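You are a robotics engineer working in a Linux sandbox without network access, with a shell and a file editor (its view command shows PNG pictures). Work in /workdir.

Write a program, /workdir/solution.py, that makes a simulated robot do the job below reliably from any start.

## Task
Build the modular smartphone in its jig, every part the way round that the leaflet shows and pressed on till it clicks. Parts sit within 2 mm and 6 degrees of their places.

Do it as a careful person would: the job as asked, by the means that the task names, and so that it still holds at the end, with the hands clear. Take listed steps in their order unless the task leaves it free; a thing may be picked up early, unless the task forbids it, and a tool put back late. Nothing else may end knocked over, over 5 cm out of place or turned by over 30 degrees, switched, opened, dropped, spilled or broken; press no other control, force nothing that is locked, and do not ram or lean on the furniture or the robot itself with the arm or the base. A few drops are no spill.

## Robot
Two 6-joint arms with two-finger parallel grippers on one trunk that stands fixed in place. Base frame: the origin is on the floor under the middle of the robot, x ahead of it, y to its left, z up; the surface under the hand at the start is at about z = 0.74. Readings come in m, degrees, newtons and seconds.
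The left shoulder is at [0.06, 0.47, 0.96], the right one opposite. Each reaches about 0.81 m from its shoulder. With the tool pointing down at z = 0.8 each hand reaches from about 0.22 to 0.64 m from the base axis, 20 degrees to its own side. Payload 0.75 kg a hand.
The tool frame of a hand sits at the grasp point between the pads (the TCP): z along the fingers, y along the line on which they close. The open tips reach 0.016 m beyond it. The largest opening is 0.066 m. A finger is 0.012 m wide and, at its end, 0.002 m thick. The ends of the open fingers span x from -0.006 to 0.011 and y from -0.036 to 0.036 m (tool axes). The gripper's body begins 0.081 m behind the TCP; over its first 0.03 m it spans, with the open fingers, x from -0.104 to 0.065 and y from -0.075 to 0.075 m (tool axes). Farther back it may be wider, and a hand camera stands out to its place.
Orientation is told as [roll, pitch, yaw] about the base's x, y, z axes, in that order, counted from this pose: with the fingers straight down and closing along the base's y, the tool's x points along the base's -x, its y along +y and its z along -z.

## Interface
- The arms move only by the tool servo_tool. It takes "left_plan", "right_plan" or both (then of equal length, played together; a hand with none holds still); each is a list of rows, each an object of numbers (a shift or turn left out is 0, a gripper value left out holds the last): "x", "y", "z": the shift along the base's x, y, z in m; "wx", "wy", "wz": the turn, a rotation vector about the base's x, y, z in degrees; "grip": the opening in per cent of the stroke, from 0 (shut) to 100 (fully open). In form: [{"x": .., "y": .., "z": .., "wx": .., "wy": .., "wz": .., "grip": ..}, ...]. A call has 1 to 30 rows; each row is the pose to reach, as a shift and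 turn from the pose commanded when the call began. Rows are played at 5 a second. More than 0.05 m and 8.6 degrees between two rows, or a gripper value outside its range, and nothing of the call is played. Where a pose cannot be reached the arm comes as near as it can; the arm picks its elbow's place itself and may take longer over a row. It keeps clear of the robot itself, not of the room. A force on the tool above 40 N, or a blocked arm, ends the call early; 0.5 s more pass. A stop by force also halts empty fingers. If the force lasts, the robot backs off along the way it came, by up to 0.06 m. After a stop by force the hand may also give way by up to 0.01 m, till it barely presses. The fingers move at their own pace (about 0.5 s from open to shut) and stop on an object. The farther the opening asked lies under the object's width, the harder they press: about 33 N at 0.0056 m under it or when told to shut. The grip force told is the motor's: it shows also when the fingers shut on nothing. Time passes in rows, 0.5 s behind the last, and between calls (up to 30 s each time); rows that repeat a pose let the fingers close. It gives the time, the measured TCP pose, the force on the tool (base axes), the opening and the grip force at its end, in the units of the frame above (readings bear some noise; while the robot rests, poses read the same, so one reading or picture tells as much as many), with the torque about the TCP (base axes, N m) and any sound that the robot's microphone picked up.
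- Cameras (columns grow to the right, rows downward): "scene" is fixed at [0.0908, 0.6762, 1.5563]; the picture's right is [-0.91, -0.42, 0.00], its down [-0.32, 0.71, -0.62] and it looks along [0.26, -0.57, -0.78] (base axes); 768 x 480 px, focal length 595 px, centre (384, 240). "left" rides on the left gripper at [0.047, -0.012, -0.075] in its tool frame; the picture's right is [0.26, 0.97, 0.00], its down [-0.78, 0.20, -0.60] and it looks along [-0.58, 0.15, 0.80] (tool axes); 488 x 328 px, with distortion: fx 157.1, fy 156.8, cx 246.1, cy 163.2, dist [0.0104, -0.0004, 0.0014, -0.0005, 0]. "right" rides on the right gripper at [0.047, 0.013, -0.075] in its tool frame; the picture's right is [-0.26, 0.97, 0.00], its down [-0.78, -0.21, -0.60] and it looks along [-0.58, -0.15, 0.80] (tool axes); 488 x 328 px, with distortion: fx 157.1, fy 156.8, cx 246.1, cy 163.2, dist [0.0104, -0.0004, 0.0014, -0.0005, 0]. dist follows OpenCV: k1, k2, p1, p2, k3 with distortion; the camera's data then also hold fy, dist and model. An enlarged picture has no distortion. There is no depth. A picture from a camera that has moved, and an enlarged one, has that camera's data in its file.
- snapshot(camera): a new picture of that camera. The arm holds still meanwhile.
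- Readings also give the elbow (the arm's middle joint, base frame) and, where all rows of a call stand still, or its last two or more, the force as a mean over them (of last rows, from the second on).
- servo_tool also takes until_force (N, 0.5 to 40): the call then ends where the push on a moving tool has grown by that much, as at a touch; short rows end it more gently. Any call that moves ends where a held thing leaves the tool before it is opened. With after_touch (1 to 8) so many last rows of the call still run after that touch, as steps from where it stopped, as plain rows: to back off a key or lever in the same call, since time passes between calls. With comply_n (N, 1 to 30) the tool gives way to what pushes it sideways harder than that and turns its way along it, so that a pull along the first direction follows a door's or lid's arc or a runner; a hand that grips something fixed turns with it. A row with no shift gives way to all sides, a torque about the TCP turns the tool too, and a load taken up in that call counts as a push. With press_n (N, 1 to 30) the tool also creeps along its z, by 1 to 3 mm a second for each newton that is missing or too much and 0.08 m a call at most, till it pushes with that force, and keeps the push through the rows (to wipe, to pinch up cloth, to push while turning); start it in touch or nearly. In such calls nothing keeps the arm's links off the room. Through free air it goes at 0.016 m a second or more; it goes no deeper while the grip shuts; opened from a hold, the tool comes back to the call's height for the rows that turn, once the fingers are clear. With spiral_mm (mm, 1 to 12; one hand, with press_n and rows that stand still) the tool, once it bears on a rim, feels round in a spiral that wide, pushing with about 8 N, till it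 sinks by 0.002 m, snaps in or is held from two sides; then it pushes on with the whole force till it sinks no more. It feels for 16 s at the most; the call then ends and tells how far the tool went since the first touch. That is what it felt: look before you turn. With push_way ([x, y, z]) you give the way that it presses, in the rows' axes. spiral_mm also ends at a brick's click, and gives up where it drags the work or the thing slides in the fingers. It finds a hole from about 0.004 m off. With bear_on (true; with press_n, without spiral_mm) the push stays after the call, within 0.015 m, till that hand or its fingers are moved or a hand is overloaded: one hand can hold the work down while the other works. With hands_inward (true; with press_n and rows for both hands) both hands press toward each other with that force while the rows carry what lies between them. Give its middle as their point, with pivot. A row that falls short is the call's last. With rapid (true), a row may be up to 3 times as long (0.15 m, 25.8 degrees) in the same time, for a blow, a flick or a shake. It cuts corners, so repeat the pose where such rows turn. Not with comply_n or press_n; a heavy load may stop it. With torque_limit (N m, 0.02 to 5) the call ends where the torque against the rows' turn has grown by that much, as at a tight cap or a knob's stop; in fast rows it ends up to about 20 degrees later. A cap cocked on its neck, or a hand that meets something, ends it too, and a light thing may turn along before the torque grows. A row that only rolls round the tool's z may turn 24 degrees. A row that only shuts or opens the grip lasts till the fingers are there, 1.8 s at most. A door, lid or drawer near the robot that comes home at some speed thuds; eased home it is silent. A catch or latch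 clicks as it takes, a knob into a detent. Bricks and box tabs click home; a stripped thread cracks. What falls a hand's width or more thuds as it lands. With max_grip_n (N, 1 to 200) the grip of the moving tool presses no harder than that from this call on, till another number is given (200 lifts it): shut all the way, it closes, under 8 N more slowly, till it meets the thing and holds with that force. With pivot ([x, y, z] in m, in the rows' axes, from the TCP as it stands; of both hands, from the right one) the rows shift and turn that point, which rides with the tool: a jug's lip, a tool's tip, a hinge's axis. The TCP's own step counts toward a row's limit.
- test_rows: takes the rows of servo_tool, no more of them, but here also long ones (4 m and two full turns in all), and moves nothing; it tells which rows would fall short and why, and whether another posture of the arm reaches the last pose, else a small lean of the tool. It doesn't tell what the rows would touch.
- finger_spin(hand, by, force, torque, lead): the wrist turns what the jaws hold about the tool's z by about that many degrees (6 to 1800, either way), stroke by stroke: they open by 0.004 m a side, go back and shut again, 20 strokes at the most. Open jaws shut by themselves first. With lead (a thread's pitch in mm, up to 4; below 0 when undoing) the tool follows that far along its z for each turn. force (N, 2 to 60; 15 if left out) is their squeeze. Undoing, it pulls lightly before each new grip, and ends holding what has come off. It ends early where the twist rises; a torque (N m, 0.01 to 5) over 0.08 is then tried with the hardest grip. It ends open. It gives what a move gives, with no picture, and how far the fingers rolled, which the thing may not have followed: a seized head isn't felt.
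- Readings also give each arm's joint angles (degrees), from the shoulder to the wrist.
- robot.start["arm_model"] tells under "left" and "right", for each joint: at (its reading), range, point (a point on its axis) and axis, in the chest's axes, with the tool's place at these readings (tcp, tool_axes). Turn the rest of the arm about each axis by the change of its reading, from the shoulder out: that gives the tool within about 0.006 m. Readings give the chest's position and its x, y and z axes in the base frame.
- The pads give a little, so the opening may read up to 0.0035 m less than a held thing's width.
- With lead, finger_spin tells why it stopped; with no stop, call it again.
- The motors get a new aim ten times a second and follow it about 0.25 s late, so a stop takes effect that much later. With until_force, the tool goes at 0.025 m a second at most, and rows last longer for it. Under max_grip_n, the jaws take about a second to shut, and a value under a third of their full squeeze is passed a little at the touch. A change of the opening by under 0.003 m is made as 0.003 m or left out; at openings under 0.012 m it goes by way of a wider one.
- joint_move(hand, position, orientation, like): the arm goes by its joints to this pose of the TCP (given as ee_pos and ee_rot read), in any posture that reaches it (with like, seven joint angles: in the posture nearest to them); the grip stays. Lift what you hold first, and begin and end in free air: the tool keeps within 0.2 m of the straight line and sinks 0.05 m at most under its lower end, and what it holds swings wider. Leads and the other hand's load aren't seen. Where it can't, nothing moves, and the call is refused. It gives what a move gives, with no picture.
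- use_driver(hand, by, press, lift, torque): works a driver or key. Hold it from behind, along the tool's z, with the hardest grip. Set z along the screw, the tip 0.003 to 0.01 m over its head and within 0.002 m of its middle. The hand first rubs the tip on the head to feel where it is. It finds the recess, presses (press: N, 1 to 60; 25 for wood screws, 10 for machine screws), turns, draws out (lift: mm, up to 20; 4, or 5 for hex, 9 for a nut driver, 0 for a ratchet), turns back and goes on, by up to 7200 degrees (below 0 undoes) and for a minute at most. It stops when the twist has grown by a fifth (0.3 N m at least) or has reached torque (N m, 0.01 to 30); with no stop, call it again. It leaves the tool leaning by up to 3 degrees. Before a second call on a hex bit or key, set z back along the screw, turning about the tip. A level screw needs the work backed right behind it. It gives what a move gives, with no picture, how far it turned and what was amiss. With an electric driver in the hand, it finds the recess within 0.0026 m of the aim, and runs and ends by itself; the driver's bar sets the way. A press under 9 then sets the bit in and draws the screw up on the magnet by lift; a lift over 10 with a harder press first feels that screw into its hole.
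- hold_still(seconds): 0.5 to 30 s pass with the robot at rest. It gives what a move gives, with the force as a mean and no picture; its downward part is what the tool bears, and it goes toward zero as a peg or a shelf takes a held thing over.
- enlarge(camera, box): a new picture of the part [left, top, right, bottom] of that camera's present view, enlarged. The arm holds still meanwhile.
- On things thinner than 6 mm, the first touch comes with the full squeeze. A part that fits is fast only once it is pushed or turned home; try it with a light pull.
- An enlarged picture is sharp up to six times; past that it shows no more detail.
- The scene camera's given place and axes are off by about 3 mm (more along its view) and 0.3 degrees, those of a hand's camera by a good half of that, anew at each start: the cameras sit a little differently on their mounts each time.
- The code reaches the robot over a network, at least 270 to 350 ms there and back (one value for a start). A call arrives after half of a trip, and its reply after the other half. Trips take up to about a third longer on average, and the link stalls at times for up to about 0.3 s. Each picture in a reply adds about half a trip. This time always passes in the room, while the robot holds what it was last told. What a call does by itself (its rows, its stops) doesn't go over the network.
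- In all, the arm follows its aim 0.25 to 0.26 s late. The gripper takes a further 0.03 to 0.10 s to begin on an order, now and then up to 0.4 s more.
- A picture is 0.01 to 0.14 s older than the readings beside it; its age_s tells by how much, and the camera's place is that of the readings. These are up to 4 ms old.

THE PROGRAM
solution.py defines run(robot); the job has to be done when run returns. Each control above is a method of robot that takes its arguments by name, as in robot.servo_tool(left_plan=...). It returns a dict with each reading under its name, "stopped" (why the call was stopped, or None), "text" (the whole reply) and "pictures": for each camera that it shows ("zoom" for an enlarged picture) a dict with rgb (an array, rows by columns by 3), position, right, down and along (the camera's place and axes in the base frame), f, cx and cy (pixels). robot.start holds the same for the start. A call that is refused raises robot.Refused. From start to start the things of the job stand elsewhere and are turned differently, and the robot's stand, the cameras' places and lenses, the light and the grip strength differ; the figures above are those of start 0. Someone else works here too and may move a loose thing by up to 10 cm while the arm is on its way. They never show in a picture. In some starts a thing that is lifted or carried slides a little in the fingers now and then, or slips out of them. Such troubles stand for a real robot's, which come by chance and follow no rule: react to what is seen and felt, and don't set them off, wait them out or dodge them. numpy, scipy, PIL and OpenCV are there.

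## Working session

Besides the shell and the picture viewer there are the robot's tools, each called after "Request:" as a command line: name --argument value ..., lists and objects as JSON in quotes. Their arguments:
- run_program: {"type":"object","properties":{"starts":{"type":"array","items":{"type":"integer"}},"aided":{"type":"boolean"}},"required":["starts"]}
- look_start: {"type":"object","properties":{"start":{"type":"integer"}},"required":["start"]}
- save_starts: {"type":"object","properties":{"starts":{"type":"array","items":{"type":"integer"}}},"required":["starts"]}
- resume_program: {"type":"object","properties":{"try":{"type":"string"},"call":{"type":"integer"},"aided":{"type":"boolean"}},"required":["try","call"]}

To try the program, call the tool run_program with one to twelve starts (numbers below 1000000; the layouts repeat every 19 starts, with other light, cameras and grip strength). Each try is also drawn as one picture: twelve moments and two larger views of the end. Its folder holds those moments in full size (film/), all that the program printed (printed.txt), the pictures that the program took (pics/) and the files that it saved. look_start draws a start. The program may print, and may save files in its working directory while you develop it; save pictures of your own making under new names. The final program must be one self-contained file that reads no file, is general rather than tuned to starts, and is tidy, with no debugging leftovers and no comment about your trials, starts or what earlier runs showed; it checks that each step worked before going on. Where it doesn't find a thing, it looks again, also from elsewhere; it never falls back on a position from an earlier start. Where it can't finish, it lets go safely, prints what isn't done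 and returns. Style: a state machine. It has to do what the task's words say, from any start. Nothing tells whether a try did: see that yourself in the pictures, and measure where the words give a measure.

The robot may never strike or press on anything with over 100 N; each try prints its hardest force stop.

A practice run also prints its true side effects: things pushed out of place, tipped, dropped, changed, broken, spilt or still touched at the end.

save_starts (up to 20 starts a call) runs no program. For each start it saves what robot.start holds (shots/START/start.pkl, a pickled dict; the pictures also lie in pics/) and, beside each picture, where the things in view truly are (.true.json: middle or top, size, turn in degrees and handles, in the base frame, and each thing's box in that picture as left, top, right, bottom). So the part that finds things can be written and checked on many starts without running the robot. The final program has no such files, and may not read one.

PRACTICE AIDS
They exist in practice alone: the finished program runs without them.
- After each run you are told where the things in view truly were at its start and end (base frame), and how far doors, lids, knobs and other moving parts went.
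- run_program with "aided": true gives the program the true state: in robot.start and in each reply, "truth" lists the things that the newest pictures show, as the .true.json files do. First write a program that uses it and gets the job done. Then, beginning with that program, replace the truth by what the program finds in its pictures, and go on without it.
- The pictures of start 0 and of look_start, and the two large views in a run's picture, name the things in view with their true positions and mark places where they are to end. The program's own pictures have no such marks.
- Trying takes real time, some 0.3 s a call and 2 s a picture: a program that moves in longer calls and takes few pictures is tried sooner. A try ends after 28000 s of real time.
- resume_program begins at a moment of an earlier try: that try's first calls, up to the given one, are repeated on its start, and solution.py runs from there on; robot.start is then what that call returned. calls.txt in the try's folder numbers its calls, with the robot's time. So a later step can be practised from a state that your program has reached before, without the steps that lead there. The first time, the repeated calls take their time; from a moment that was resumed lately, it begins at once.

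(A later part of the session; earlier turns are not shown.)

```bash
cd /workdir; cat dev/p3_arm.py dev/p4_plan.py
```

```text
# -------------------------------------------------------------------- arms

UPPER_ARM, FOREARM, HAND = 305.9, 300.0, 199.7
STROKE = 66.0
TOUCH = 3.0  # N that tell that a hand bears on something
SHOULDER = np.eye(6)[1]
# For each joint, in degrees: how far its aim has to lead before it overcomes its friction,
# and how far it strays from move to move.
STICKING = np.array([0.22, 0.25, 0.4, 0.03, 0.03, 0.3])
STRAYING = np.array([0.12, 0.12, 0.2, 0.13, 0.22, 0.15])
STIFFNESS = np.radians([43, 265, 227, 78, 37, 10])  # N m to the degree
WEIGHTS = np.array([9.1, 4.7, 2.3])  # N at the elbow, the wrist and the tool that make the arm sag
# The outermost points of a hand with open fingers, from the middle between its fingertips.
HAND_POINTS = np.array([(x, side * y, z) for side in (-1, 0, 1) for x, y, z in (
    (-104, 20, -108), (-85, 20, -106), (-66, 20, -104), (-28, 72, -95), (20, 72, -95), (60, 15, -91), (39, 20, -76),
    (-20, 58, -68), (19, 58, -75), (-18, 52, -50), (15, 54, -50))], float)


class Trouble(Exception):
    """A step didn't work."""


class Arm:
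    """One arm with its hand and camera.

    tip is the true pose of the middle between the fingertips' ends. It is reckoned from the readings,
    the joints' offsets that were learnt from pictures, and what the last picture left over.
    """

    def __init__(self, robot, side):
        self.robot, self.side = robot, side
        start = robot.start
        self.shoulder = 1000 * (start["chest position"] + np.array(start["arm_model"][side]["point"][1]) @ start["chest axes"])
        self.offsets, self.shift, self.turn = np.zeros(6), np.eye(4), np.eye(4)
        self.displacement, self.doubt = np.zeros(3), np.diag([1.5, 1.5, 1.5, 3, 3, 3, 5, 5, 5]) ** 2
        self.held, self.oriented = None, False
        self.clicks, self.pops = 0, []  # how often a catch was heard to take, and where the hand was when one let go
        self.keep_off = 20.0  # from the robot and the leaflet
        self.relax()
        self.tip_in_tool = pose((TIP_X, 0, TIP_Z))
        self.read(start)
        self.first_view = Picture(start["pictures"][side])
        self.mount = inverse(self.forward(self.joints)) @ self.first_view.pose

    def forward(self, joints):
        """The tool's pose for these angles: waist, shoulder, elbow, roll, pitch and twist."""
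        upper = about("ZY", joints[:2])
        fore = upper @ about("y", joints[2])
        hand = fore @ about("ZYZ", joints[3:])
        return pose(self.shoulder + UPPER_ARM * upper[:, 2] + FOREARM * fore[:, 2] + HAND * hand[:, 2], hand)

    def backward(self, tool):
        """The angles for a pose of the tool, or for each of a list of poses."""
        x, y, z = (tool[..., :3, 3] - HAND * tool[..., :3, 2] - self.shoulder).T
        elbow = np.arccos(np.clip((x * x + y * y + z * z - UPPER_ARM ** 2 - FOREARM ** 2) / (2 * UPPER_ARM * FOREARM), -1, 1))
        lift = np.arctan2(np.hypot(x, y), z) - np.arctan2(FOREARM * np.sin(elbow), UPPER_ARM + FOREARM * np.cos(elbow))
        waist = np.arctan2(y, x)
        xs, ys, zs = (about("zy", -np.degrees([waist, lift + elbow]).T) @ tool[..., :3, :3]).T
        return np.degrees([waist, lift, elbow, np.arctan2(zs[1], zs[0]), np.arccos(zs[2]), np.arctan2(ys[2], -xs[2])]).T

    def true_tool(self, joints):
        return self.shift @ self.forward(joints + self.offsets) @ self.turn

    def joints_for(self, tip):
        return self.backward(inverse(self.shift) @ tip @ inverse(self.turn @ self.tip_in_tool)) - self.offsets

    @property
    def tip(self):
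        return self.tip_at(self.joints)

    @property
    def view(self):
        return self.first_view.moved(self.true_tool(self.joints) @ self.mount)

    def bodies(self):
        """The fingers, and what they hold."""
        tool = self.true_tool(self.joints)
        return fingers(tool, self.opening) + ([self.held.moved(self.tip @ self.held.pose)] if self.held else [])

    def photo(self, points):
        return enlarge(self.robot, self.side, self.view, points)

    def learn(self, tool, doubt):
        """Takes in where a picture shows the tool to be, with that doubt along and about the base's axes."""
        def miss(errors):
            return difference(pose(errors[6:]) @ self.forward(self.joints + errors[:6]), tool)
        errors = before = np.r_[self.offsets, self.displacement]
        for _ in range(3):
            slopes = np.transpose([miss(errors + step) - miss(errors - step) for step in 0.5 * np.eye(9)])
            gain = self.doubt @ slopes.T @ np.linalg.inv(slopes @ self.doubt @ slopes.T + np.diag(doubt) ** 2)
            errors = before - gain @ (miss(errors) + slopes @ (before - errors))
        self.doubt = self.doubt - gain @ slopes @ self.doubt + 0.001 * np.eye(9)
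        self.offsets, self.displacement, self.oriented = errors[:6], errors[6:], True
        model = self.forward(self.joints + self.offsets)
        self.shift, self.turn = pose((tool - model)[:3, 3]), pose(turn=model[:3, :3].T @ tool[:3, :3])

    def calibrate(self):
        """Finds the open fingertips in the camera's picture."""
        tool = self.true_tool(self.joints)
        picture = self.photo(apply(tool, [(x, y, TIP_Z) for x in (-12, 12) for y in (-42, 42)]))
        starts = [tool @ pose((x, y, 0)) @ inverse(tool) for x in (0, -3, 3) for y in (0, -3, 3)]
        fits = [Fit(picture, self.bodies(), [], self.tip, (3, 3, 3, 0.05, 0.05, 0.05), (20, 12, 6, 3, 2), start) for start in starts]
        fit = max(fits, key=lambda fit: fit.score)
        if fit.score > 0.68:
            self.mount = inverse(fit.motion @ tool) @ picture.pose
        return fit.score > 0.68

    def tip_at(self, joints):
        return self.true_tool(joints) @ self.tip_in_tool

    def miss(self, tip):
        return difference(self.tip, tip)

    def levers(self, joints):
        """How the fingertips move along and about the base's axes for a degree of each joint."""
        return np.transpose([difference(self.tip_at(joints + step), self.tip_at(joints - step)) for step in 0.5 * np.eye(6)])

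    def leaning(self, force):
        """How far the joints' aims have to lead for the fingertips to push down with this force."""
        return -np.degrees(force * self.levers(self.joints)[2]) / 1000 / STIFFNESS

    def command_for(self, joints):
        """The pose to be commanded for the sagging arm to rest at these angles."""
        def energy(angles):
            tool = self.forward(angles)
            return WEIGHTS @ (UPPER_ARM * np.cos(np.radians(angles[1])), tool[2, 3] - HAND * tool[2, 2], tool[2, 3]) / 1000
        torques = np.degrees([energy(joints + step) - energy(joints - step) for step in 0.5 * np.eye(6)])
        return self.forward(joints + torques / STIFFNESS)

    def sticking(self, joints):
        """The shoulder sticks the more, the farther the arm reaches out."""
        return self.friction + SHOULDER * np.linalg.norm((self.forward(joints)[:3, 3] - self.shoulder)[:2]) / 1000

    def read(self, reply):
        side = self.side
        turn = about("xyz", reply[side + "_ee_rot"]) @ np.diag([-1.0, 1.0, -1.0])
        self.joints = self.backward(pose(1000 * np.array(reply[side + "_ee_pos"]), turn))
        self.force = np.array(reply.get(side + "_mean force", reply[side + "_wrist_force"]))
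        self.opening = 1000 * reply[side + "_grip_width"]
        self.squeezing = reply[side + "_grasp_force"] > 3 and self.opening > 2
        heard = "".join(line for line in reply["text"].splitlines() if line.startswith("heard"))
        self.clicks += heard.count("snap") + heard.count("click")
        self.pops += [self.tip[:3, 3]] * heard.count("pop")

    def play(self, aims, opening=None):
        """Leads the joints' aim through these angles, a row for each, or more where the step is long."""
        played = [self.joints + self.lead]
        for joints in aims:
            step = np.linalg.norm(difference(self.forward(joints), self.forward(played[-1])).reshape(2, 3), axis=1)
            played += list(np.linspace(played[-1], joints, 2 + int(np.max(step / (40, 7))))[1:])
        grip = {} if opening is None else {"grip": float(np.clip(100 * opening / STROKE, 0, 100))}
        for first in range(0, len(played) - 1, 30):
            start, *tools = [self.command_for(joints) for joints in played[first:first + 31]]
            steps = [(difference(tool, start) / (1000, 1000, 1000, 1, 1, 1)).round(6).tolist() for tool in tools]
            rows = [dict(zip(("x", "y", "z", "wx", "wy", "wz"), step), **grip) for step in steps]
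            reply = self.robot.servo_tool(**{self.side + "_plan": rows})
            self.read(reply)
            self.keep_off += 5 * ("robot's body" in reply["text"])
            if reply["stopped"] or "out of reach" in reply["text"]:
                self.relax()
                raise Trouble(reply["stopped"] or "the arm falls short")
        self.lead = played[-1] - self.joints

    def relax(self):
        """Forgets what was learnt about the joints' aims and friction."""
        self.lead, self.friction = np.zeros(6), STICKING.copy()
        self.unsure = np.array([np.diag([1.0, 0.4 * band]) ** 2 for band in STICKING])

    def follow(self, path, ways, opening=None):
        """Moves through these angles in free air. Each joint is led by its friction in the way that it
        goes, and is left at rest in the end. Where the joints stop tells about their aims and friction."""
        travelled = np.abs(path[-1] - self.joints).max()
        aims = [joints + way * self.sticking(joints) for joints, way in zip([self.joints, *path], [ways[0], *ways])]
        self.play(aims + aims[-1:] * 2 + [path[-1]], opening)
        self.unsure += np.diag([0.03 + min(0.03 * travelled, 0.7), 0.01]) ** 2
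        slopes = np.c_[np.ones(6), ways[-1]]
        spread = np.einsum("jab,jb->ja", self.unsure, slopes)
        noise = STRAYING ** 2 + ((1 - np.abs(ways[-1])) * 2 * self.friction) ** 2
        gain = spread / (np.sum(spread * slopes, axis=1) + noise)[:, None]
        self.unsure -= gain[:, :, None] * spread[:, None, :]
        self.friction = np.clip(self.friction + gain[:, 1] * self.lead, 0, 3 * STICKING)
        self.lead = self.lead * (1 - gain[:, 0])

    def lowest(self, tip):
        """The height of the lowest point of the hand at that pose, or of what it holds."""
        return apply(tip, np.vstack([HAND_POINTS, self.held.corners() if self.held else np.zeros(3)]))[:, 2].min()

    def line(self, start, end):
        """Joint angles close together between these two. The wrist keeps over a straight line,
        and rises where the turning hand would dip."""
        first, last = self.forward(start), self.forward(end)
        heights = [self.lowest(self.tip_at(joints)) for joints in (start, end)]
        path = [start]
        for share in np.linspace(0, 1, 31)[1:]:
            blend = first + share * (last - first)
            tool = pose(blend[:3, 3] - HAND * blend[:3, 2] + HAND * unit(blend[:3, 2]), np.c_[blend[:3, :2], unit(blend[:3, 2])])
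            joints = np.r_[self.backward(tool)[:5], start[5] + share * (end[5] - start[5])]
            dip = np.interp(share, (0, 1), heights) - self.lowest(self.tip_at(joints))
            path.append(self.backward(raised(self.forward(joints), max(dip, 0))))

    def travel(self, *tips, opening=None):
        """Goes through these poses on straight lines."""
        path, ways = [self.joints], []
        for tip in tips:
            line = self.line(path[-1], self.joints_for(tip))
            tools = [self.forward(joints) for joints in line]
            steps = np.array([difference(a, b) for a, b in zip(tools, tools[1:])]).reshape(-1, 2, 3)
            rows = np.r_[0, np.cumsum((np.linalg.norm(steps, axis=2) / (20, 6)).max(1))]
            marks = np.linspace(0, rows[-1], int(rows[-1]) + 2)
            leg = np.transpose([np.interp(marks, rows, angles) for angles in line.T])
            path += list(leg[1:])
            ways += list(np.clip(np.diff(leg, axis=0) / 0.08, -1, 1))
        self.follow(path[1:], ways, opening)

    def nearest(self, tip, slack):
        """The joint angles for a short move. Waist, elbow and twist stick, so they stay where they
        are nearly right, and the wrist makes up for it."""
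        joints = self.joints_for(tip)
        free = np.abs(joints - self.joints) >= slack * np.array([0.25, 0, 0.6, 0, 0, 0.5])
        joints = np.where(free, joints, self.joints)
        weights = np.array([1, 1, 1, 0.05, 0.05, 0.3])
        wanted = weights * difference(tip, self.tip_at(joints))
        joints[free] += np.linalg.lstsq(weights[:, None] * self.levers(joints)[:, free], wanted, rcond=None)[0]
        return joints

    def step(self, tip, slack=1.0):
        """A short, slow move."""
        joints = self.nearest(tip, slack)
        rows = 1 + int(np.linalg.norm(self.miss(tip)[:3]) / 2.5)
        self.follow(np.linspace(self.joints, joints, rows + 1)[1:], [np.clip((joints - self.joints) / 0.08, -1, 1)] * rows)

    def settle(self, tip, tolerance, touch=0.0):
        """Short moves till the fingertips are within tolerance of that pose: sideways, upright and in degrees.
        It will also do if they bear on something up to touch mm above it."""
        for attempt in range(20):
            miss, allowed = self.miss(tip), np.array(tolerance)[[0, 0, 1, 2, 2, 2]] * (1 + attempt / 15)
            if np.all(np.abs(miss) <= allowed):
                return
            if self.force[2] > 5 and 0 < miss[2] < touch and np.all(np.abs(np.delete(miss / allowed, 2)) < 2):
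                return self.relax()
            if self.force[2] > 8 and attempt:
                break
            self.step(tip)
        self.relax()
        raise Trouble("the hand doesn't come to its place")

    def land(self, tip, slack):
        """Sinks from a little above, by the shoulder alone, till the fingertips or what they hold bear at
        about that pose. Tells whether they do."""
        joints = self.nearest(tip, slack)
        sticking, poised = self.sticking(joints), np.where(SHOULDER, self.joints, joints)
        aims = [poised + np.clip((joints - self.joints) / 0.08, -1, 1) * sticking * (1 - SHOULDER)] * 2 + [poised + SHOULDER * sticking]
        for beyond in (2, 4.5, 7):
            end = joints + SHOULDER * (sticking + self.leaning(2.5) - beyond / self.levers(joints)[2, 1])
            self.play(aims + list(np.linspace(aims[-1], end, 6)[1:]) + [end] * 2)
            if self.force[2] > TOUCH or self.miss(tip)[2] < -2:
                break
            aims = [end]
        return self.force[2] > TOUCH

    def landings(self, target, slack, tries):
        """Lands at the pose that target() gives, and as long as the caller asks for more, lifts and lands
        again, aiming off by what the landings missed so far."""
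        missed = np.zeros(3)
        for attempt in range(tries):
            aim = pose(-missed / (attempt + 2)) @ target()
            self.land(aim, slack)
            missed[:2] += np.clip(self.miss(aim)[:2], -2, 2)
            yield attempt
            self.step(raised(target(), max(self.miss(target())[2], 0) + 4))

    def bears_at(self, height):
        """A picture tells least well how far off the held part is. Corrects that by the height at which it is
        known to bear, and tells whether it was about there."""
        part = self.bodies()[-1].pose
        ray, below = part[:3, 3] - self.view.pose[:3, 3], height - part[2, 3]
        self.held.pose = inverse(self.tip) @ pose(0.6 * np.clip(below, -2.5, 2.5) * ray / ray[2]) @ part
        return abs(below) < 2

    def press(self, forces):
        """Pushes down with one force after the other till something clicks or the fingertips slide, and eases off."""
        joints, start, clicks, lean = self.joints, self.tip, self.clicks, self.leaning(1.0)
        poised = joints + SHOULDER * self.sticking(joints)
        for low, high in zip([4, *forces], forces):
            self.play([poised + force * lean for force in [*np.linspace(low, high, 4), high, high]])
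            if self.clicks > clicks or self.force[2] > 31 or np.hypot(*self.miss(start)[:2]) > 1.8:
                break
        self.play([poised + share * high * lean for share in (0.6, 0.3, 0)] + [self.joints] * 2)

    def ease_off(self):
        self.play([self.joints] * 2)

    def grip(self, opening):
        self.play([self.joints + self.lead] * 3, opening)


# ---------------------------------------------------------------- planning

CARRY = 790.0  # the height at which the fingertips, or what they hold, cross the bench
CLEAR = 270.0  # and how far they then stay ahead of the robot

# The leaflet's order, with each part's seat in the frame.
SEATS = {name: (*POCKETS[name], 0) for name in ("battery", "logic board", "silver camera", "gold camera", "earpiece", "red camera")}
SEATS["chip shield"] = (-45, -17, 3)
SEATS.update({name: (*POCKETS[name], 0) for name in ("vibration module", "headphone module", "socket board", "card reader", "speaker")})
SEATS.update({"flex strip": (9.5, 3.8, 4), "back shell": (0, 0, 0.4), "lens bezel": (-52, 22, 11.5)})

RESTING_HEIGHT = 1.2  # a part lies that far above its seat till it is pressed

# Where the fingertips take hold of a part, how they are turned, the width that they close on,
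# and a cost for holds that are less sure.
HOLDS = {name: [((0, 0, 2.2 if name == "battery" else 1.0 if SIZES[name][2] < 4 else 1.6), turn, SIZES[name][across], 0)
                for turn, across in ((0, 1), (90, 0))] for name in SEATS}
HOLDS.update({"socket board": [((0, 0, 1.0), 0, 28, 0), ((0, -8.5, 1.0), 90, 14, 3)],
              "flex strip": [((0, 0, 2.6), 0, 7.1, 0), ((0, 0, 3.2), 90, 22, 3)],
              "back shell": [((6, 0, 16), turn, 33.4, 0) for turn in range(0, 180, 30)]})
SPARES = {9: 0.0, 6: 0.4, 4: 1.2}  # how much wider than a part the fingers may open to take it, and at what cost
# Where a part is pressed.
PRESS_POINTS = {name: (0, 0, SHAPES[name][-1].corners[:, 2].max()) for name in SEATS}
PRESS_POINTS.update({"flex strip": (0, 0, 5.2), "back shell": (6, 0, 22)})

TILTS = np.arange(-40, 41, 4)
RELAY_COST = 2.5
ROBOT = Body("robot", np.eye(4), [block(0, 0, 362, 1300, 800, 842, BLACK, vague=True),
                                  *[disc(60, y, 160, 842, 1000, BLACK, vague=True) for y in (-470, 470)]])


def leaning_tip(point, turn, tilt, shift):
    """A pose of the fingertips, tilted about the line on which they close. Their lower corner is at the
    height of point, and their middle is moved by shift so that this corner comes nearer to it."""
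    lift = TIP_WIDTH / 2 * abs(np.sin(np.radians(tilt)))
    return pose(point, about("z", turn) @ FINGERS_DOWN) @ pose((np.sign(tilt) * shift, 0, -lift), about("y", tilt))


def crowding(tips, openings, obstacles):
    """A cost for how near the fingers come to other things, at each of these poses and openings."""
    outline = np.array([(x * (5 + 0.25 * up), side * (out + 0.45 * up), -up, 1)
                        for x in (-1, 0, 1) for side in (-1, 1) for out, up in ((0.1, 0), (2, 0), (2, 2), (2, 5), (2, 12))])
    points = outline + openings[:, None, None] / 2 * np.sign(outline) * (0, 1, 0, 0)
    near = [body for body in obstacles if distance(tips[0, :3, 3], [body]) < 70]
    return 0.4 * np.maximum(1 - distance((points @ tips.transpose(0, 2, 1))[..., :3], near).min(1), 0) ** 2


def hand_at(tips):
    return HAND_POINTS @ tips[..., :3, :3].swapaxes(-1, -2) + tips[..., None, :3, 3]


def headroom(tips, obstacles):
    """A cost for how near the body of a leaning hand comes to the bench and the things on it."""
    hand = hand_at(tips)
    room = hand[..., 2] - TABLE
    low = room < 45
    if low.any():
        room[low] = np.minimum(room[low], distance(hand[low], obstacles))
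    return np.where(room.min(-1) > 8, (np.maximum(16 - room.min(-1), 0) / 3) ** 2, np.inf)


def lying_holds(part):
    """Holds for a part that isn't upright, in the axes of its footing: across the middle or near an end."""
    stands = lying(part.name, part.face)
    core = apply(stands, SHAPES[part.name][part.name == "flex strip"].corners)
    middle, size, whole = (core.min(0) + core.max(0)) / 2, np.ptp(core, axis=0), np.ptp(part.moved(stands).corners(), axis=0)
    middle[2] = max(whole[2] - 7, 1.2)
    return [(middle + end * max(size[1 - across] / 2 - 4, 0) * np.eye(3)[1 - across], turn, size[across], 0.3 * abs(end))
            for turn, across in ((0, 1), (90, 0)) for end in (-1, 0, 1) if whole[across] < min(size[across] + 4, STROKE - 4)]


class Grips:
    """The ways to hold a part: the poses of the fingertips in the part's axes, and the widths that they close on.
    A hand that leans toward its camera's side sees the bench at a slant, so a fallen part is rather taken otherwise."""

    def __init__(self, part):
        base, holds = (np.eye(4), HOLDS[part.name]) if part.upright else (inverse(lying(part.name, part.face)), lying_holds(part))
        ways = [(base @ leaning_tip(point, turn + half, tilt, min(abs(tilt) / 6, 2.5)), width,
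                 cost + max(width + 9 - STROKE, 0) + 4 * (tilt < -20 and not part.upright))
                for point, turn, width, cost in holds for half in (0, 180) for tilt in TILTS]
        if not ways:
            raise Trouble("the part can't be taken as it lies")
        self.poses, self.widths, self.costs = map(np.array, zip(*ways))


def strain(arm, tips, jig):
    """How awkward each of these poses of the fingertips is for an arm; infinite where it is out of reach.
    The hand keeps away from the robot, and from the leaflet, which leans back beyond the work."""
    _, lift, elbow, roll, pitch, twist = arm.joints_for(tips).T
    raised_elbow = arm.joints_for(raised(tips, 40))[:, 2]
    tilt = np.degrees(np.arccos(np.clip(-tips[:, 2, 2], -1, 1)))
    slant = np.degrees(np.arccos(-tips[:, 2, :3] @ unit(arm.tip_in_tool[:3, 3] - arm.mount[:3, 3])))
    hand = hand_at(tips)
    leaflet = np.maximum(jig[0, 3] + 95, tips[:, :1, 3] + 45) + 0.5 * (hand[..., 2] - TABLE) - hand[..., 0]
    room = np.minimum(distance(hand, [ROBOT]), leaflet).min(1)
    cost = (tilt / 18) ** 2 + (slant / 70) ** 2 + np.maximum(34 - elbow, 0) / 12 + (twist / 400) ** 2 + (np.maximum(arm.keep_off - room, 0) / 6) ** 2
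    within = (lift < 79) & (elbow > 22) & (raised_elbow > 18) & (pitch > 12) & (pitch < 120) & (np.abs(roll) < 100) & (np.abs(twist) < 165)
    return np.where(within, cost, np.inf)


def easiest(arms, tips, jig, extra=0.0):
    """The arm and the pose that are least awkward, with an extra cost for each pose."""
    costs = np.array([strain(arm, tips, jig) for arm in arms]) + extra
    if not np.isfinite(costs.min()):
        raise Trouble("out of reach")
    arm, way = np.unravel_index(costs.argmin(), costs.shape)
    return arms[arm], tips[way]


def viewpoints(arms, point, height, turns=(0,)):
    """Poses of the fingertips that point at a place from that far, upright or leaning toward a shoulder."""
    tips = []
    for arm, turn, tilt in itertools.product(arms, turns, range(0, 51, 5)):
        lean = Rotation.from_rotvec(tilt * unit(np.cross(UP, arm.shoulder - point)), degrees=True).as_matrix()
        tips.append(pose(point, lean @ about("z", turn) @ FINGERS_DOWN) @ pose((0, 0, -height)))
    return np.array(tips)


def pressing_pose(name, seat, others, arms, jig):
    """The arm and the pose for pressing a part with the shut fingers. The push has to go through the part's
    middle, so fingers that lean bear on it with their lower corner. Upright ones keep it level."""
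    ways = list(itertools.product(range(0, 360, 30), TILTS))
    tips = seat @ np.array([leaning_tip(PRESS_POINTS[name], turn, tilt, TIP_WIDTH / 2 * np.cos(np.radians(tilt))) for turn, tilt in ways])
    arm, tip = easiest(arms, tips, jig, 2 * crowding(tips, np.zeros(len(tips)), others) + [1.0 * (tilt != 0) for _, tilt in ways])
    return arm, raised(tip, RESTING_HEIGHT)


def resting_places(part, others, arms, front):
    """Level poses for a part with free room around: on a board, on its pad, or on the table between the other
    things and its front edge. Those that are nearest to both shoulders are taken, and those nearest to the part."""
    boards = [body for body in others if body.name in BOARDS]
    length, width, _ = SIZES[part.name]
    corners = np.vstack([body.corners() for body in [part, *others]])[:, :2]
    nearest = front + max(length, width, 50) / 2
    outline = ConvexHull(np.vstack([corners, corners * (0, 1) + (nearest - 10, 0)]))
    grid = np.array(list(itertools.product(*map(np.arange, (nearest, outline.min_bound[1]), outline.max_bound, (6, 10)))))
    grid = grid[(grid @ outline.equations[:, :2].T + outline.equations[:, 2]).max(1) < -9]
    outer = np.array([(x * length, y * width, 0) for x in np.linspace(-0.5, 0.5, 9) for y in (-0.5, 0, 0.5)])
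    feet = (0.7 * outer + (3, 0, 0) * np.sign(outer) if length < 90 and part.upright else outer + 9 * np.sign(outer)) - UP
    places = []
    for level in (TABLE, TABLE + BOARD_TOP, TABLE + POST_TOP):
        higher = [Body(body.name, body.pose, [solid]) for body in others for solid in body.solids[:None if body in boards else 2]
                  if apply(body.pose, solid.corners)[:, 2].max() > level + 1]
        spots = np.c_[grid, np.full(len(grid), level)]
        spots = spots[(distance(spots, higher) > min(length, width) / 2 + 11) & ((level == TABLE) | (distance(spots - UP, boards) < 0))]
        orders = [np.argsort(np.max([np.linalg.norm(spots - end, axis=1) for end in ends], axis=0))[:120]
                  for ends in ([arm.shoulder for arm in arms], [part.pose[:3, 3]])]
        for yaw, order in itertools.product(yaw_of(boards[-1].pose) + np.arange(0, 360, 30), orders):
            turn, at = about("z", yaw), spots[order, None]
            free = distance(at + outer @ turn.T, higher).min(1) > 11
            free &= (level == TABLE) | (distance(at + feet @ turn.T, boards).max(1) < 0)
            places += [pose(spot, turn) for spot in at[free, 0][:30:10]]
    if not places:
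        raise Trouble("there is no free place")
    return np.array(places)


def leanings(part):
    """The poses in which a part that isn't upright may be let go: standing on one edge, and nearer to upright than
    it lies now. From upside down that is on its side at least; from its side it has to lean so far that it tips over."""
    poses = []
    for way, lean in itertools.product([(1, 0, 0), (-1, 0, 0), (0, 1, 0), (0, -1, 0)], range(0, 91 if part.face is FACES[1] else 41, 5)):
        edge = way * SIZES[part.name] / 2
        leaning = pose(edge, Rotation.from_rotvec(lean * np.cross(UP, way), degrees=True).as_matrix()) @ pose(-edge)
        poses.append(raised(leaning, -part.moved(leaning).corners()[:, 2].min()))
    return np.array(poses)


def rightings(part, grips, places, others, arms, jig):
    """For each arm and each grip: the cost and the pose of the best way to turn a part toward upright on one of these places."""
    poses = leanings(part)
    costs, goals = np.full((len(arms), len(grips.poses)), np.inf), np.zeros((len(arms), len(grips.poses), 4, 4))
    for way, (grip, width) in enumerate(zip(grips.poses, grips.widths)):
        tips = poses @ grip
        drops = np.maximum(0.5 + np.abs(tips[:, 2, :2]) @ (TIP_WIDTH / 2, width / 2 + 2) - tips[:, 2, 3], 0)
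        tips[:, 2, 3] += TABLE + drops
        falls = np.array([tilt_of(leaning) for leaning in poses]) / 3 + drops / 2
        total = falls + headroom(tips, []) + (np.degrees(np.arccos(np.clip(-tips[:, 2, 2], -1, 1))) / 18) ** 2
        if np.isfinite(total.min()):
            best = total.argmin()
            ends = places @ raised(poses[best], drops[best])
            cost = np.array([strain(arm, ends @ grip, jig) for arm in arms]) + headroom(ends @ grip, others)
            costs[:, way], goals[:, way] = cost.min(1) + falls[best], ends[cost.argmin(1)]
    return costs, goals


class Route:
    """How a part gets from where it lies toward its seat: the arm, the grip, and where it is set down. A part that
    isn't upright is turned first. If no one grip suits both ends, the part is set down in between and taken anew."""

    def __init__(self, part, seat, others, arms, jig, front):
        grips = Grips(part)
        parts = [body for body in others if body.name in SEATS]

        def costs(at):
            return np.array([strain(arm, at @ grips.poses, jig) for arm in arms]) + headroom(at @ grips.poses, others)

        opened = np.array([crowding(part.pose @ grips.poses, grips.widths + spare - 1, others) + cost for spare, cost in SPARES.items()])
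        taking = costs(part.pose) + opened.min(0) + grips.costs
        if part.upright:
            ending = costs(seat) + crowding(seat @ grips.poses, grips.widths + 4, parts) + grips.costs
            self.purpose, goals = "seat", seat
        else:
            ending, goals = rightings(part, grips, resting_places(part, others, arms, front), others, arms, jig)
            self.purpose, ending = "turn", ending + grips.costs
        total = taking + ending
        self.cost = total.min()
        if not self.cost < taking.min() + ending.min() + RELAY_COST:
            for place in resting_places(part, others, arms, front) @ lying(part.name, part.face):
                resting = costs(place)
                cost = (taking + resting).min() + (resting + ending).min() + RELAY_COST
                if cost < self.cost:
                    self.purpose, goals, self.cost, total = "rest", place, cost, taking + resting
        if not np.isfinite(self.cost):
            raise Trouble("out of reach")
        arm, way = np.unravel_index(total.argmin(), total.shape)
        self.arm, self.grip, self.width = arms[arm], grips.poses[way], grips.widths[way]
        self.goal = goals[arm, way] if self.purpose == "turn" else goals
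        self.spare = list(SPARES)[opened[:, way].argmin()]
```

```bash
cd /workdir; cat tmp/cd.py; cat tmp/rg.py; cat tmp/rgs.py; cat dev/mk.sh; cat tmp/flip.py
```

```text
from s5 import *
from scipy.optimize import minimize
D=[d for d in pickle.load(open('cb0.pkl','rb'))+pickle.load(open('cb1.pkl','rb')) if d['cands']]
def feats(d,c,tol):
    L,W,_=SIZES[d['name']]; v=c[tol]-.5; vk=v*~(c['known']&(v>0)); det=c['detail']
    dl=det.sum()*c['step']; ch=c['view']-c['drawn']
    un=np.linalg.norm(ch-np.where(c['shiny'],.85,.6)[:,None]*ch.mean(-1,keepdims=True),axis=-1); ub=unlike(c['view'],c['bare']); n=max(len(un),1)
    return dict(body=vk[~det].sum()*c['step']/(L+W),bodym=v[~det].mean() if (~det).any() else 0,bodyk=vk[~det].mean() if (~det).any() else 0,det=(vk[det].mean() if det.any() else 0)*min(dl/20,1),
        miss=np.minimum(vk[det],0).mean()*min(dl/20,1) if det.any() else 0,all=vk.sum()*c['step']/(L+W),
        gain=np.clip(4*(ub-un),-1,1).sum()/n,gainA=np.clip(4*(ub-un),-1,1).sum()*c['step']**2/(L*W),un=np.minimum(un,.4).sum()/n,clut=np.sum(np.clip(c['grad']/.15-.7,0,1)*c['plain'])/n,
        lean=min(tilt_of(Body(d['name'],c['T']).footing),45)/45,one=1)
def right(d,c): return c['dist']<14 and abs(c['tilt']-(d['truth'].get('tilt') or 0))<25
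def fit(keys,tol=.55,w=None,show=0):
    X=[np.array([[f[k] for k in keys] for f in d[tol]]) for d in D]; Y=[np.array([right(d,c) for c in d['cands']]) for d in D]
    def loss(w):
        l=0
        for x,y in zip(X,Y):
            s=np.r_[x@w,0]; l+=np.logaddexp.reduce(s)-np.logaddexp.reduce(s[np.r_[y,not y.any()]])
        return l+.02*w@w
    r=minimize(loss,np.zeros(len(keys))); w=r.x if w is None else np.array(w,float)
    T=np.array([(x@w)[y].max() for x,y in zip(X,Y) if y.any()]); F=np.array([(x@w).max() for x,y in zip(X,Y) if not y.any()]); M=np.array([(x@w)[y].max()-(x@w)[~y].max() for x,y in zip(X,Y) if y.any() and not y.all()])
    print(tol,'loss %.1f'%r.fun,dict(zip(keys,w.round(1).tolist())),'true',np.percentile(T,[0,3,10,25,50]).round(1),'false',np.percentile(F,[90,97,100]).round(1),'margin',np.percentile(M,[0,3,10]).round(1))
    if show:
        rows=[]
        for d,x,y in zip(D,X,Y):
            s=x@w; 
            if y.any(): i=np.flatnonzero(y)[s[y].argmax()]; rows.append(('T',s[i],d,i))
            if not y.all(): i=np.flatnonzero(~y)[s[~y].argmax()]; rows.append(('F' if not y.any() else 'M',-s[i] if not y.any() else s[y].max()-s[i],d,i))
        for kind in 'TFM':
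            for k,s,d,i in sorted([r for r in rows if r[0]==kind],key=lambda r:r[1])[:show]:
                c=d['cands'][i]; print(k,'%s@%s %s t%s/%.0f d %.0f s %.2f'%(d['run'][-2:],d['n'],d['name'][:6],d['truth'].get('tilt'),c['tilt'],c['dist'],s),' '.join('%s %.2f'%(k,d[tol][i][k]) for k in keys[:-1]))
for d in D:
    for tol in (.375,.55): d[tol]=[feats(d,c,tol) for c in d['cands']]
if __name__=='__main__':
  for tol in (.375,.55):
    for keys in (['all','gainA','one'],['all','gain','one'],['body','det','gain','one'],['body','det','gainA','one'],['bodym','det','gainA','one'],['body','miss','gainA','one'],['body','det','gainA','clut','one'],['body','det','gainA','un','one'],['all','gainA','un','clut','one'],['body','bodym','det','miss','gain','gainA','un','clut','lean','one']): fit(keys,tol)
from fv import *
import collections
R=collections.defaultdict(list)
for run in sys.argv[1:]:
    FF=fits(run)
    for i,F in enumerate(FF[0]):
        if tuple(F['reaches'])!=(4,3,2): continue
        name=F['bodies'][0][0]
        if name not in SEATS: continue
        F,p,b,o=view(FF,i)
        kind={IN_THE_FINGERS:'hold',ON_ITS_POST:'post',LYING_LEVEL:'level',LYING_ANYHOW:'any'}.get(tuple(F['doubt']),'?')
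        if kind=='any': continue
        f=Fit(p,b,o,F['frame'],F['doubt'],F['reaches'])
        part=b[0].moved(f.motion@b[0].pose)
        e=evidence(p,part,o) if kind!='hold' else 0
        R[name,kind].append((F['score'],f.score,np.abs(difference(f.motion@b[0].pose,F['motion']@b[0].pose))[:3].max(),e,run,i))
pickle.dump(dict(R),open('rg_%s.pkl'%sys.argv[1],'wb'))
import pickle,numpy as np,collections
R=collections.defaultdict(list)
for f in('rg_029_start25.pkl','rg_029_start36.pkl'):
    for k,v in pickle.load(open(f,'rb')).items(): R[k]+=v
for k in sorted(R):
    a=np.array([r[:4] for r in R[k]]); g=a[a[:,0]>.6]
    if len(g): print(k,len(a),'old %.2f new %.2f'%tuple(np.median(g[:,:2],0)),'min new %.2f'%g[:,1].min(),'shift max %.2f'%g[:,2].max(),'' if k[1]=='hold' else 'ev min %.2f med %.2f'%(g[:,3].min(),np.median(g[:,3])))
#!/bin/bash
# mk.sh [run call state]: builds sol.py and a logging solution.py
cd /workdir; python dev/build.py
if [ -n "$1" ]; then B="dbg.resume(robot,'$1',$2,'$3').run()"; else B="Assembly(robot).run()"; fi
cat > solution.py <<EOT
import sys; sys.path.insert(0,'/workdir/dev')
import dbg, sol
from sol import *
def run(robot): dbg.harness(robot,sol,body)
def body(robot): $B
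EOT
import sys; sys.path.insert(0,'/workdir/dev')
import dbg, sol, pickle, os
from sol import *
from dbg import say
def run(robot): dbg.harness(robot,sol,body)
def leaning(point,az,tilt,half): return pose(point,about('z',az)@about('y',tilt)@about('z',half)@FINGERS_DOWN)
seed=int(os.getcwd().split('start')[-1].split('_')[0]); rng=np.random.default_rng(seed)
DONE=set()
def body(robot):
    orig=Assembly.set_down
    def set_down(A):
        b,arm,name=A.bench,A.arm,A.to_do[0]
        if name in DONE or name in('battery','back shell') or (list(SEATS).index(name)+seed)%2: return orig(A)
        DONE.add(name); allb=b.besides([A.part])
        for k in range(600):
            s=rng.uniform(.2,1); p=(1-s)*arm.tip[:3,3]+s*A.route.goal[:3,3]; p[2]=TABLE
            dj=distance(p+UP,[b.things['jig']])
            if k<300 and p[0]<300: continue
            tips=np.array([leaning(p+(62+20*(dj<60)+(25 if name=='flex strip' else 0))*UP,az,rng.uniform(70,88),180) for az in range(0,360,15)])
            c=strain(arm,tips,b.jig)+headroom(tips,allb)
            if c.min()<27: break
        else: return orig(A)
        tip=tips[c.argmin()]; say('FLIP',name,p)
        arm.travel(raised(arm.tip,110)); b.park(b.arms[arm is b.arms[0]]); arm.travel(raised(tip,70),tip)
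        A.part.pose=pose(arm.bodies()[-1].pose[:3,3])@pose(turn=A.part.pose[:3,:3]); arm.held=None; arm.grip(A.route.width+15); arm.travel(raised(arm.tip,80))
        return A.find
    Assembly.set_down=set_down
    Assembly(robot).run()
```

```bash
cd /workdir/tmp; cat cb.py | head -40; cat ed.py; cat ../dev/dbg.py; sed -n 1,110p ../dev/p1_models.tpl
```

```text
# components of the evidence for the cached candidates
from s5 import *
def comps(picture,part,others):
    edges,(length,width,_)=Edges(picture,[part],others),SIZES[part.name]
    if len(edges.points)<15: return None
    scale=picture.f/picture.project(part.middle)[1]; step=SPACING/scale; R={}
    across=picture.project(edges.points)[0]+np.linspace(-scale,scale,5)[:,None,None]*edges.normals
    known=np.ptp(Cast(picture,across.reshape(-1,2),others).colour.reshape(5,-1,3),axis=0).max(1)>15
    R['known']=known; R['detail']=edges.edge>=len(part.solids[0].edges); R['step']=step
    for tol in (.375,.55):
        offsets,clarity=edges.find(picture,edges.points,max(2,tol*scale)); R[tol]=np.minimum(3*clarity,1)*(np.abs(offsets)<max(1.5,tol*scale))
    grid=np.dstack(np.meshgrid(*[np.arange(2.0,size,SPACING) for size in picture.size])); pixels=grid.reshape(-1,2)
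    view=tone(picture.colours(grid)); drawn,bare=Cast(picture,pixels,[part]+others),Cast(picture,pixels,others)
    dt=tone(drawn.colour).reshape(view.shape); view-=np.median(view-dt,axis=(0,1)); inside=(drawn.body==0)
    R.update(view=view.reshape(-1,3)[inside],drawn=tone(drawn.colour)[inside],bare=tone(bare.colour)[inside],shiny=drawn.shiny[inside])
    grad=lambda im,k: np.linalg.norm(cv2.morphologyEx(im,cv2.MORPH_GRADIENT,np.ones((k,k))),axis=2)
    R['grad']=grad(view,3).ravel()[inside]; R['plain']=(grad(np.dstack([dt,inside.reshape(view.shape[:2]).astype(np.float32)]),5)<.03).ravel()[inside]
    return R
if __name__=='__main__':
    D=pickle.load(open('ca%s.pkl'%sys.argv[1],'rb'))
    for d in D:
        p=pic(d); o=bodies(d['others']); c=1e3*np.array(d['truth']['centre']); out=[]
        for e,T in sorted(d['cands'],key=lambda x:-x[0])[:12]:
            q=Body(d['name'],T); R=comps(p,q,o)
            if R: out.append(dict(R,e=e,T=T,dist=np.linalg.norm((q.middle-c)[:2]),tilt=tilt_of(T)))
        d['cands']=out
    pickle.dump(D,open('cb%s.pkl'%sys.argv[1],'wb'))
def sub(f,a,b,n=1):
    f='/workdir/dev/'+f; s=open(f).read(); assert s.count(a)>=1,(f,a); assert n==0 or s.count(a)==n,(f,a,s.count(a)); open(f,'w').write(s.replace(a,b))
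def between(f,a,b,new):
    f='/workdir/dev/'+f; s=open(f).read(); i=s.index(a); j=s.index(b,i); open(f,'w').write(s[:i]+new+s[j:])
A,P,T,V='p3_arm.py','p4_plan.py','p5_task.py','p2_vision.py'
"""development harness: logs calls, fits and states"""
import sys; sys.path.insert(0,'/workdir/dev')
import numpy as np, pickle, os, time, cv2, traceback, functools
np.set_printoptions(precision=2,suppress=True,linewidth=200)
class Logged:
    def __init__(s,robot): s._r=robot; s.start=robot.start; s.Refused=robot.Refused; s.log=[]; s.n=0; s.last=robot.start; s.truth=None
    def __getattr__(s,name):
        f=getattr(s._r,name)
        def call(**k):
            s.n+=1; r=f(**k)
            s.log.append((s.n,name,k,{a:b for a,b in r.items() if a not in('pictures',)}))
            if 'time' in r: s.last=r
            if r.get('truth'): s.truth=r['truth']
            extra=[l for l in r['text'].split('\n') if l.startswith(('heard','stopped','Stopped')) or 'out of reach' in l]
            if extra or r.get('stopped'): say('   !!',s.n,r.get('stopped'),extra)
            return r
        return call
import io
STATES={}
class P(pickle.Pickler):
    def persistent_id(s,o):
        if isinstance(o,Logged): return ('robot',0)
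        if isinstance(o,np.ndarray) and o.ndim==3 and o.size>1e5: return ('rgb',0)
        if isinstance(o,list):
            import sol
            for k,v in sol.SHAPES.items():
                if v is o: return ('shape',k)
def dumps(o):
    f=io.BytesIO(); P(f).dump(o); return f.getvalue()
def loads(b,robot):
    import sol
    class U(pickle.Unpickler):
        def persistent_load(s,k): return robot if k[0]=='robot' else sol.SHAPES[k[1]] if k[0]=='shape' else None
    return U(io.BytesIO(b)).load()
def resume(robot,run,n,name):
    import glob
    A=loads(pickle.load(open(sorted(glob.glob(f'/workdir/runs/{run}*/states.pkl'))[0],'rb'))[n,name],robot); robot.n=n
    for o,d in [(A,dict(presses=0)),(A.bench,dict(misses=[]))]+[(a,dict(pops=[],keep_off=20.,squeezing=False)) for a in A.bench.arms]:
        for k,v in d.items(): o.__dict__.setdefault(k,v)
    A.survey=getattr(A,name); return A
FITS=[]; PICS=[]; LOG=sys.stdout
def say(*a): print(*a,file=LOG,flush=True)
def patch(sol,robot):
    init=sol.Fit.__init__
    def new(self,picture,bodies,others,frame,doubt,reaches,start=np.eye(4)):
        init(self,picture,bodies,others,frame,doubt,reaches,start)
        if not PICS or PICS[-1][0] is not picture.rgb:
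            if PICS: PICS[-1][0]=None
            PICS.append([picture.rgb,cv2.imencode('.png',picture.rgb.astype(np.uint8))[1]])
        lite=lambda B:[(x.name,x.pose,x.solids is sol.FINGERS[1]) for x in B]
        FITS.append(dict(n=robot.n,pic=len(PICS)-1,cam=(picture.f,picture.centre,picture.pose),bodies=lite(bodies),others=lite(others),frame=frame,doubt=doubt,reaches=reaches,start=start,motion=self.motion,score=self.score,found=self.found))
        say('      fit#%d @%d'%(len(FITS)-1,robot.n),bodies[0].name,'%.2f'%self.score,sol.to_vector(sol.inverse(frame)@self.motion@frame))
    sol.Fit.__init__=new
    def wrap(cls,name,after):
        f=getattr(cls,name)
        @functools.wraps(f)
        def g(self,*a,**k):
            n=robot.n
            try: return f(self,*a,**k)
            finally: after(self,name,robot.n-n,*a)
        setattr(cls,name,g)
    def moved(arm,name,calls,*a):
        tips=[x for x in a if isinstance(x,np.ndarray) and x.shape==(4,4)]
        say('    %s %s @%d (%d)'%(arm.side[0].upper(),name,robot.n,calls),arm.miss(tips[-1]) if tips else arm.tip[:3,3],'Fz %.1f open %.1f'%(arm.force[2],arm.opening),'r %.0f'%np.hypot(*(arm.tip[:3,3]-arm.shoulder)[:2]))
    for n in('travel','settle','land','press','grip','ease_off'): wrap(sol.Arm,n,moved)
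    def state(name):
        f=getattr(sol.Assembly,name)
        @functools.wraps(f)
        def g(self):
            say('== %s %s @%d t=%.0f'%(name,self.to_do[:1],robot.n,robot.last['time']))
            self.__dict__.pop('survey',None)
            if name in('plan','set_down','press','find','recover'): STATES[robot.n,name]=dumps(self)
            try: r=f(self)
            except sol.Trouble as t: say('   TROUBLE',t); raise
            if name=='plan' and r==self.pick: say('   route',self.arm.side,'tilt %.0f'%(180-sol.tilt_of(self.part.pose@self.route.grip)),'width',self.route.width,'+',self.route.spare,'cost %.1f'%self.route.cost,self.route.purpose,'' if self.route.purpose=='seat' else '%s lean %.0f hand %.0f'%(self.route.goal[:3,3],sol.tilt_of(self.route.goal),180-sol.tilt_of(self.route.goal@self.route.grip)),'from',self.part.pose[:3,3],'yaw %.0f tilt %.0f'%(sol.yaw_of(self.part.pose),sol.tilt_of(self.part.pose)))
            if name=='inspect' and self.to_do[0] in self.bench.things: say('   in seat',sol.to_vector(sol.inverse(self.bench.seat(self.to_do[0]))@self.part.pose))
            return r
        setattr(sol.Assembly,name,g)
    for n,f in list(vars(sol.Assembly).items()):
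        if callable(f) and f.__code__.co_argcount==1 and not n.startswith('_') and n not in('run',): state(n)
def harness(robot,sol,body):
    global LOG
    LOG=open('log.txt','w')
    r=Logged(robot); patch(sol,r)
    try: body(r)
    finally:
        LOG.flush(); pickle.dump(STATES,open('states.pkl','wb'))
        pickle.dump((robot.start,r.log),open('log.pkl','wb')); pickle.dump((FITS,[p[1] for p in PICS]),open('fits.pkl','wb'))

# ------------------------------------------------------------------ models

TABLE = 740.0
BLACK, SLATE, GREY, WHITE = (28, 28, 32), (70, 74, 84), (120, 122, 128), (200, 200, 205)
STEEL, GOLD, NAVY, PINK = (165, 165, 168), (200, 155, 50), (25, 35, 85), (175, 130, 145)
CREAM, BOARD, BENCH, ORANGE = (190, 186, 170), (165, 163, 156), (100, 130, 155), (200, 95, 40)


class Solid:
    """A convex solid between two rings of corners. A shiny one may look light or dark;
    of a vague one only the bulk is known, so it hides things but its edges aren't used."""

    def __init__(self, low, high, colour, shiny=False, vague=False):
        self.corners = np.vstack([low, high]).astype(float)
        self.colour, self.shiny, self.vague = np.array(colour, float), shiny, vague
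        self.planes = np.unique(ConvexHull(self.corners).equations.round(5), axis=0)
        n = len(low)
        edges = [(n + i, n + (i + 1) % n) for i in range(n)]
        if np.linalg.norm(self.corners[0] - self.corners[n]) > 0.35:
            edges += [(i, (i + 1) % n) for i in range(n)]
            edges += [(i, n + i) for i in range(n) if n == 4]
        self.edges = np.array(edges)


def ring(x, y, length, width, z, radius=0.0):
    """The corners of a rectangle, rounded by radius."""
    arc = np.radians(np.linspace(0, 90, 4 if radius < 3 else 8) if radius else [45])
    points = [(x + sx * (length / 2 - radius) + radius * np.cos(a + k * np.pi / 2),
               y + sy * (width / 2 - radius) + radius * np.sin(a + k * np.pi / 2), z)
              for k, (sx, sy) in enumerate([(1, 1), (-1, 1), (-1, -1), (1, -1)]) for a in arc]
    return np.array(points)


def block(x, y, length, width, bottom, top, colour, radius=0.0, **looks):
    return Solid(ring(x, y, length, width, bottom, radius), ring(x, y, length, width, top, radius), colour, **looks)


def disc(x, y, diameter, bottom, top, colour, **looks):
    angles = np.linspace(0, 2 * np.pi, 32 if diameter > 8 else 16, endpoint=False)
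    rim = np.c_[x + diameter / 2 * np.cos(angles), y + diameter / 2 * np.sin(angles), np.zeros(len(angles))]
    return Solid(rim + bottom * UP, rim + top * UP, colour, **looks)


def fence(x, y, length, width, bottom, top, colour, play=<play=0.24>, wall=<wall=1.28>, bevel=<bevel=1.13>, **looks):
    """The four bevelled walls of a pocket for a part of that length and width."""
    section = (play, bottom), (play, top - bevel), (play + wall, top), (play + wall, bottom)
    corners = np.stack([ring(x, y, length + 2 * out, width + 2 * out, z) for out, z in section], axis=1)
    return [Solid(corners[i - 1], corners[i], colour, **looks) for i in range(4)]


def camera_module(size, height, colour, lens, glass, top):
    return [block(0, 0, size, size, 0, height, colour, shiny=colour == STEEL),
            disc(0, 0, lens, height, top, BLACK), disc(0, 0, glass, top, top + 0.05, NAVY)]


def plug_socket(x, y, z):
    return fence(x, y, <sockx=6>, <socky=7>, z, z + <sockh=1.5>, BLACK) + [block(x, y, 3, 5, z, z + <sockpad=0.2>, GOLD)]


def contact(x, length, z, width=3.0):
    return block(x, 0, width, length, z, z + 0.1, GOLD)


# Each part has its origin in the middle of its underside, and the phone's axes: x along the
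# phone away from its cameras, y across it toward the rear cameras.
SHAPES = {
    "battery": [block(0, 0, 56, 60, 0, <bath=5.61>, (42, 42, 48)),
                block(<bandx=-24.56>, 0, <bandl=6.88>, <bandw=58.97>, <bath>, <bath> + 0.1, (190, 160, 40)),
                block(<barx=-3.84>, <bary=-19.37>, <barl=24.3>, <barw=9.27>, <bath>, <bath> + 0.1, WHITE)],
    "logic board": [block(0, 0, 24, 40, 0, <logh=3>, (35, 85, 58)),
                    block(<chipx=0>, <chipy=-7>, <chipl=12>, <chipl>, <logh>, <logh> + <chiph=0.2>, BLACK),
                    *fence(<shx=0>, <shy=-7>, 18, 22, <logh>, <logh> + <shfh=1.6>, STEEL, shiny=True),
                    *plug_socket(<lsx=4>, <lsy=13.8>, <logh>)],
    "silver camera": camera_module(15, <silh=5.26>, STEEL, <sill=12.64>, <silg=7.32>, <silt=6.03>),
    "gold camera": camera_module(12, <golh=4.85>, (185, 145, 45), <goll=10>, <golg=5.96>, <golt=5.75>),
    "earpiece": [block(0, 0, 8, 16, 0, <earh=4.24>, SLATE), block(0, 0, <earl=5.73>, <earw=12.68>, <earh>, <earh> + 0.1, (135, 142, 155)),
                 *[disc(<eaox=-0.3> + <eadx=1.46> * x, <eaoy=0.28> + <eady=1.42> * y, <eadd=0.81>, <earh>, <earh> + 0.15, BLACK) for x in (-1, 0, 1) for y in np.arange(-3.5, 4)]],
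    "red camera": camera_module(9, <redh=4.26>, (160, 35, 30), <redl=7.5>, <redg=4.39>, <redt=5.39>),
    "chip shield": [block(0, 0, 17.5, 21.5, 0, <shih=3.66>, STEEL, shiny=True),
                    *[disc(x, y, <shid=1.5>, <shih>, <shih> + 0.05, BLACK) for x in (-<shix=5>, <shix>) for y in (-<shiy=7>, 0, <shiy>)]],
    "vibration module": [block(0, 0, 11, 11, 0, <vibh=4.01>, (170, 95, 45)), disc(0, 0, <vibd=7.3>, <vibh>, <vibh> + 0.1, STEEL)],
    "headphone module": [block(0, 0, 14, 8, 0, <heah=5>, (110, 55, 150)), contact(<heax=-4.99>, <heal=6.13>, <heah>)],
    "socket board": [block(0, 0, 14, 28, 0, <soch=3>, (45, 75, 150)),
                     block(<usbx=3.55>, <usby=-6.97>, <usbl=6.71>, <usbw=7.98>, <soch>, <usbh=5.34>, STEEL, 1.0, shiny=True),
                     *plug_socket(<ssx=-3.5>, <ssy=3.8>, <soch>)],
    "card reader": [block(0, 0, 18, 20, 0, <carh=4.07>, WHITE), contact(<carx=-6.77>, <carl=15.01>, <carh>),
                    block(<cplx=2>, 0, <cpll=12.6>, <cplw=15>, <carh>, <carh> + 0.1, STEEL, shiny=True)],
    "speaker": [block(0, 0, 18, 28, 0, <speh=4.62>, BLACK), contact(<spex=-6.51>, <spel=14.23>, <speh>),
                block(<grix=2.17>, 0, <gril=11.15>, <griw=22.21>, <speh>, <speh> + 0.1, (135, 142, 155))],
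    "flex strip": [block(0, 0, <flexl=100>, <flexw=7.1>, <flexz=2.29>, <flexz> + 0.3, (175, 105, 35)),
                   block(0, 0, <stil=22>, <flexw>, <flexz>, <stih=5.18>, SLATE),
                   *[block(x, 0, <plul=6>, <pluw=7>, 0, <flexz>, BLACK) for x in (-<plux=50.5>, <plux>)],
                   *[block(x, 0, <plul>, <pluw>, <flexz>, <pluh=2.78>, STEEL, shiny=True) for x in (-<plux>, <plux>)]],
    "back shell": [block(0, 0, <shel=152>, <shew=72>, 0, <sheh=10.5>, ORANGE, <sher=7>),
                   disc(<knox=6>, 0, <knod=34>, <knob=14.5>, <knot=21>, BLACK), disc(<knox>, 0, 24, <sheh>, <knob>, BLACK, vague=True),
                   disc(<knox>, 0, 31.5, <knot>, 22, BLACK),
                   *fence(<bfx=-52>, <bfy=22>, 40, 20, <sheh>, <sheh> + <bfh=1.5>, ORANGE, vague=True),
                   disc(<ho1x=-62>, <hoy=22>, <hol1=11.7>, <sheh>, <sheh> + 0.05, (100, 100, 100)), disc(<ho2x=-42>, <hoy>, <hol2=8.7>, <sheh>, <sheh> + 0.05, (100, 100, 100))],
    "lens bezel": [block(0, 0, 40, 20, 0, <bezh=3.73>, BLACK, <bezr=1.02>),
                   *[disc(x, 0, d, <bezh>, <bezh> + 0.2, WHITE) for x, d in ((-10, <bez1=15.11>), (10, <bez2=10.1>))],
                   *[disc(x, 0, d, <bezh>, <bezh> + 0.3, NAVY) for x, d in ((-10, <bez3=12.32>), (10, <bez4=7.39>))]],
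}
SIZES = {name: solids[0].corners.max(0) * (2, 2, 1) for name, solids in SHAPES.items()}

# The middles of the pockets in the frame, whose origin is the middle of its floor.
POCKETS = {
    "battery": (0, 0), "logic board": (<p1x=-45>, <p1y=-10>), "silver camera": (<p2x=-62>, <p2y=22>), "gold camera": (<p3x=-42>, <p3y=22>),
    "earpiece": (<p4x=-66.5>, <p4y=-1>), "red camera": (<p5x=-66>, <p5y=-23>), "vibration module": (<p6x=63>, <p6y=-24>),
    "headphone module": (<p7x=62.5>, <p7y=24>), "socket board": (<p8x=63.5>, <p8y=0>), "card reader": (<p9x=42>, <p9y=20.5>), "speaker": (<pax=42>, <pay=-17>),
```

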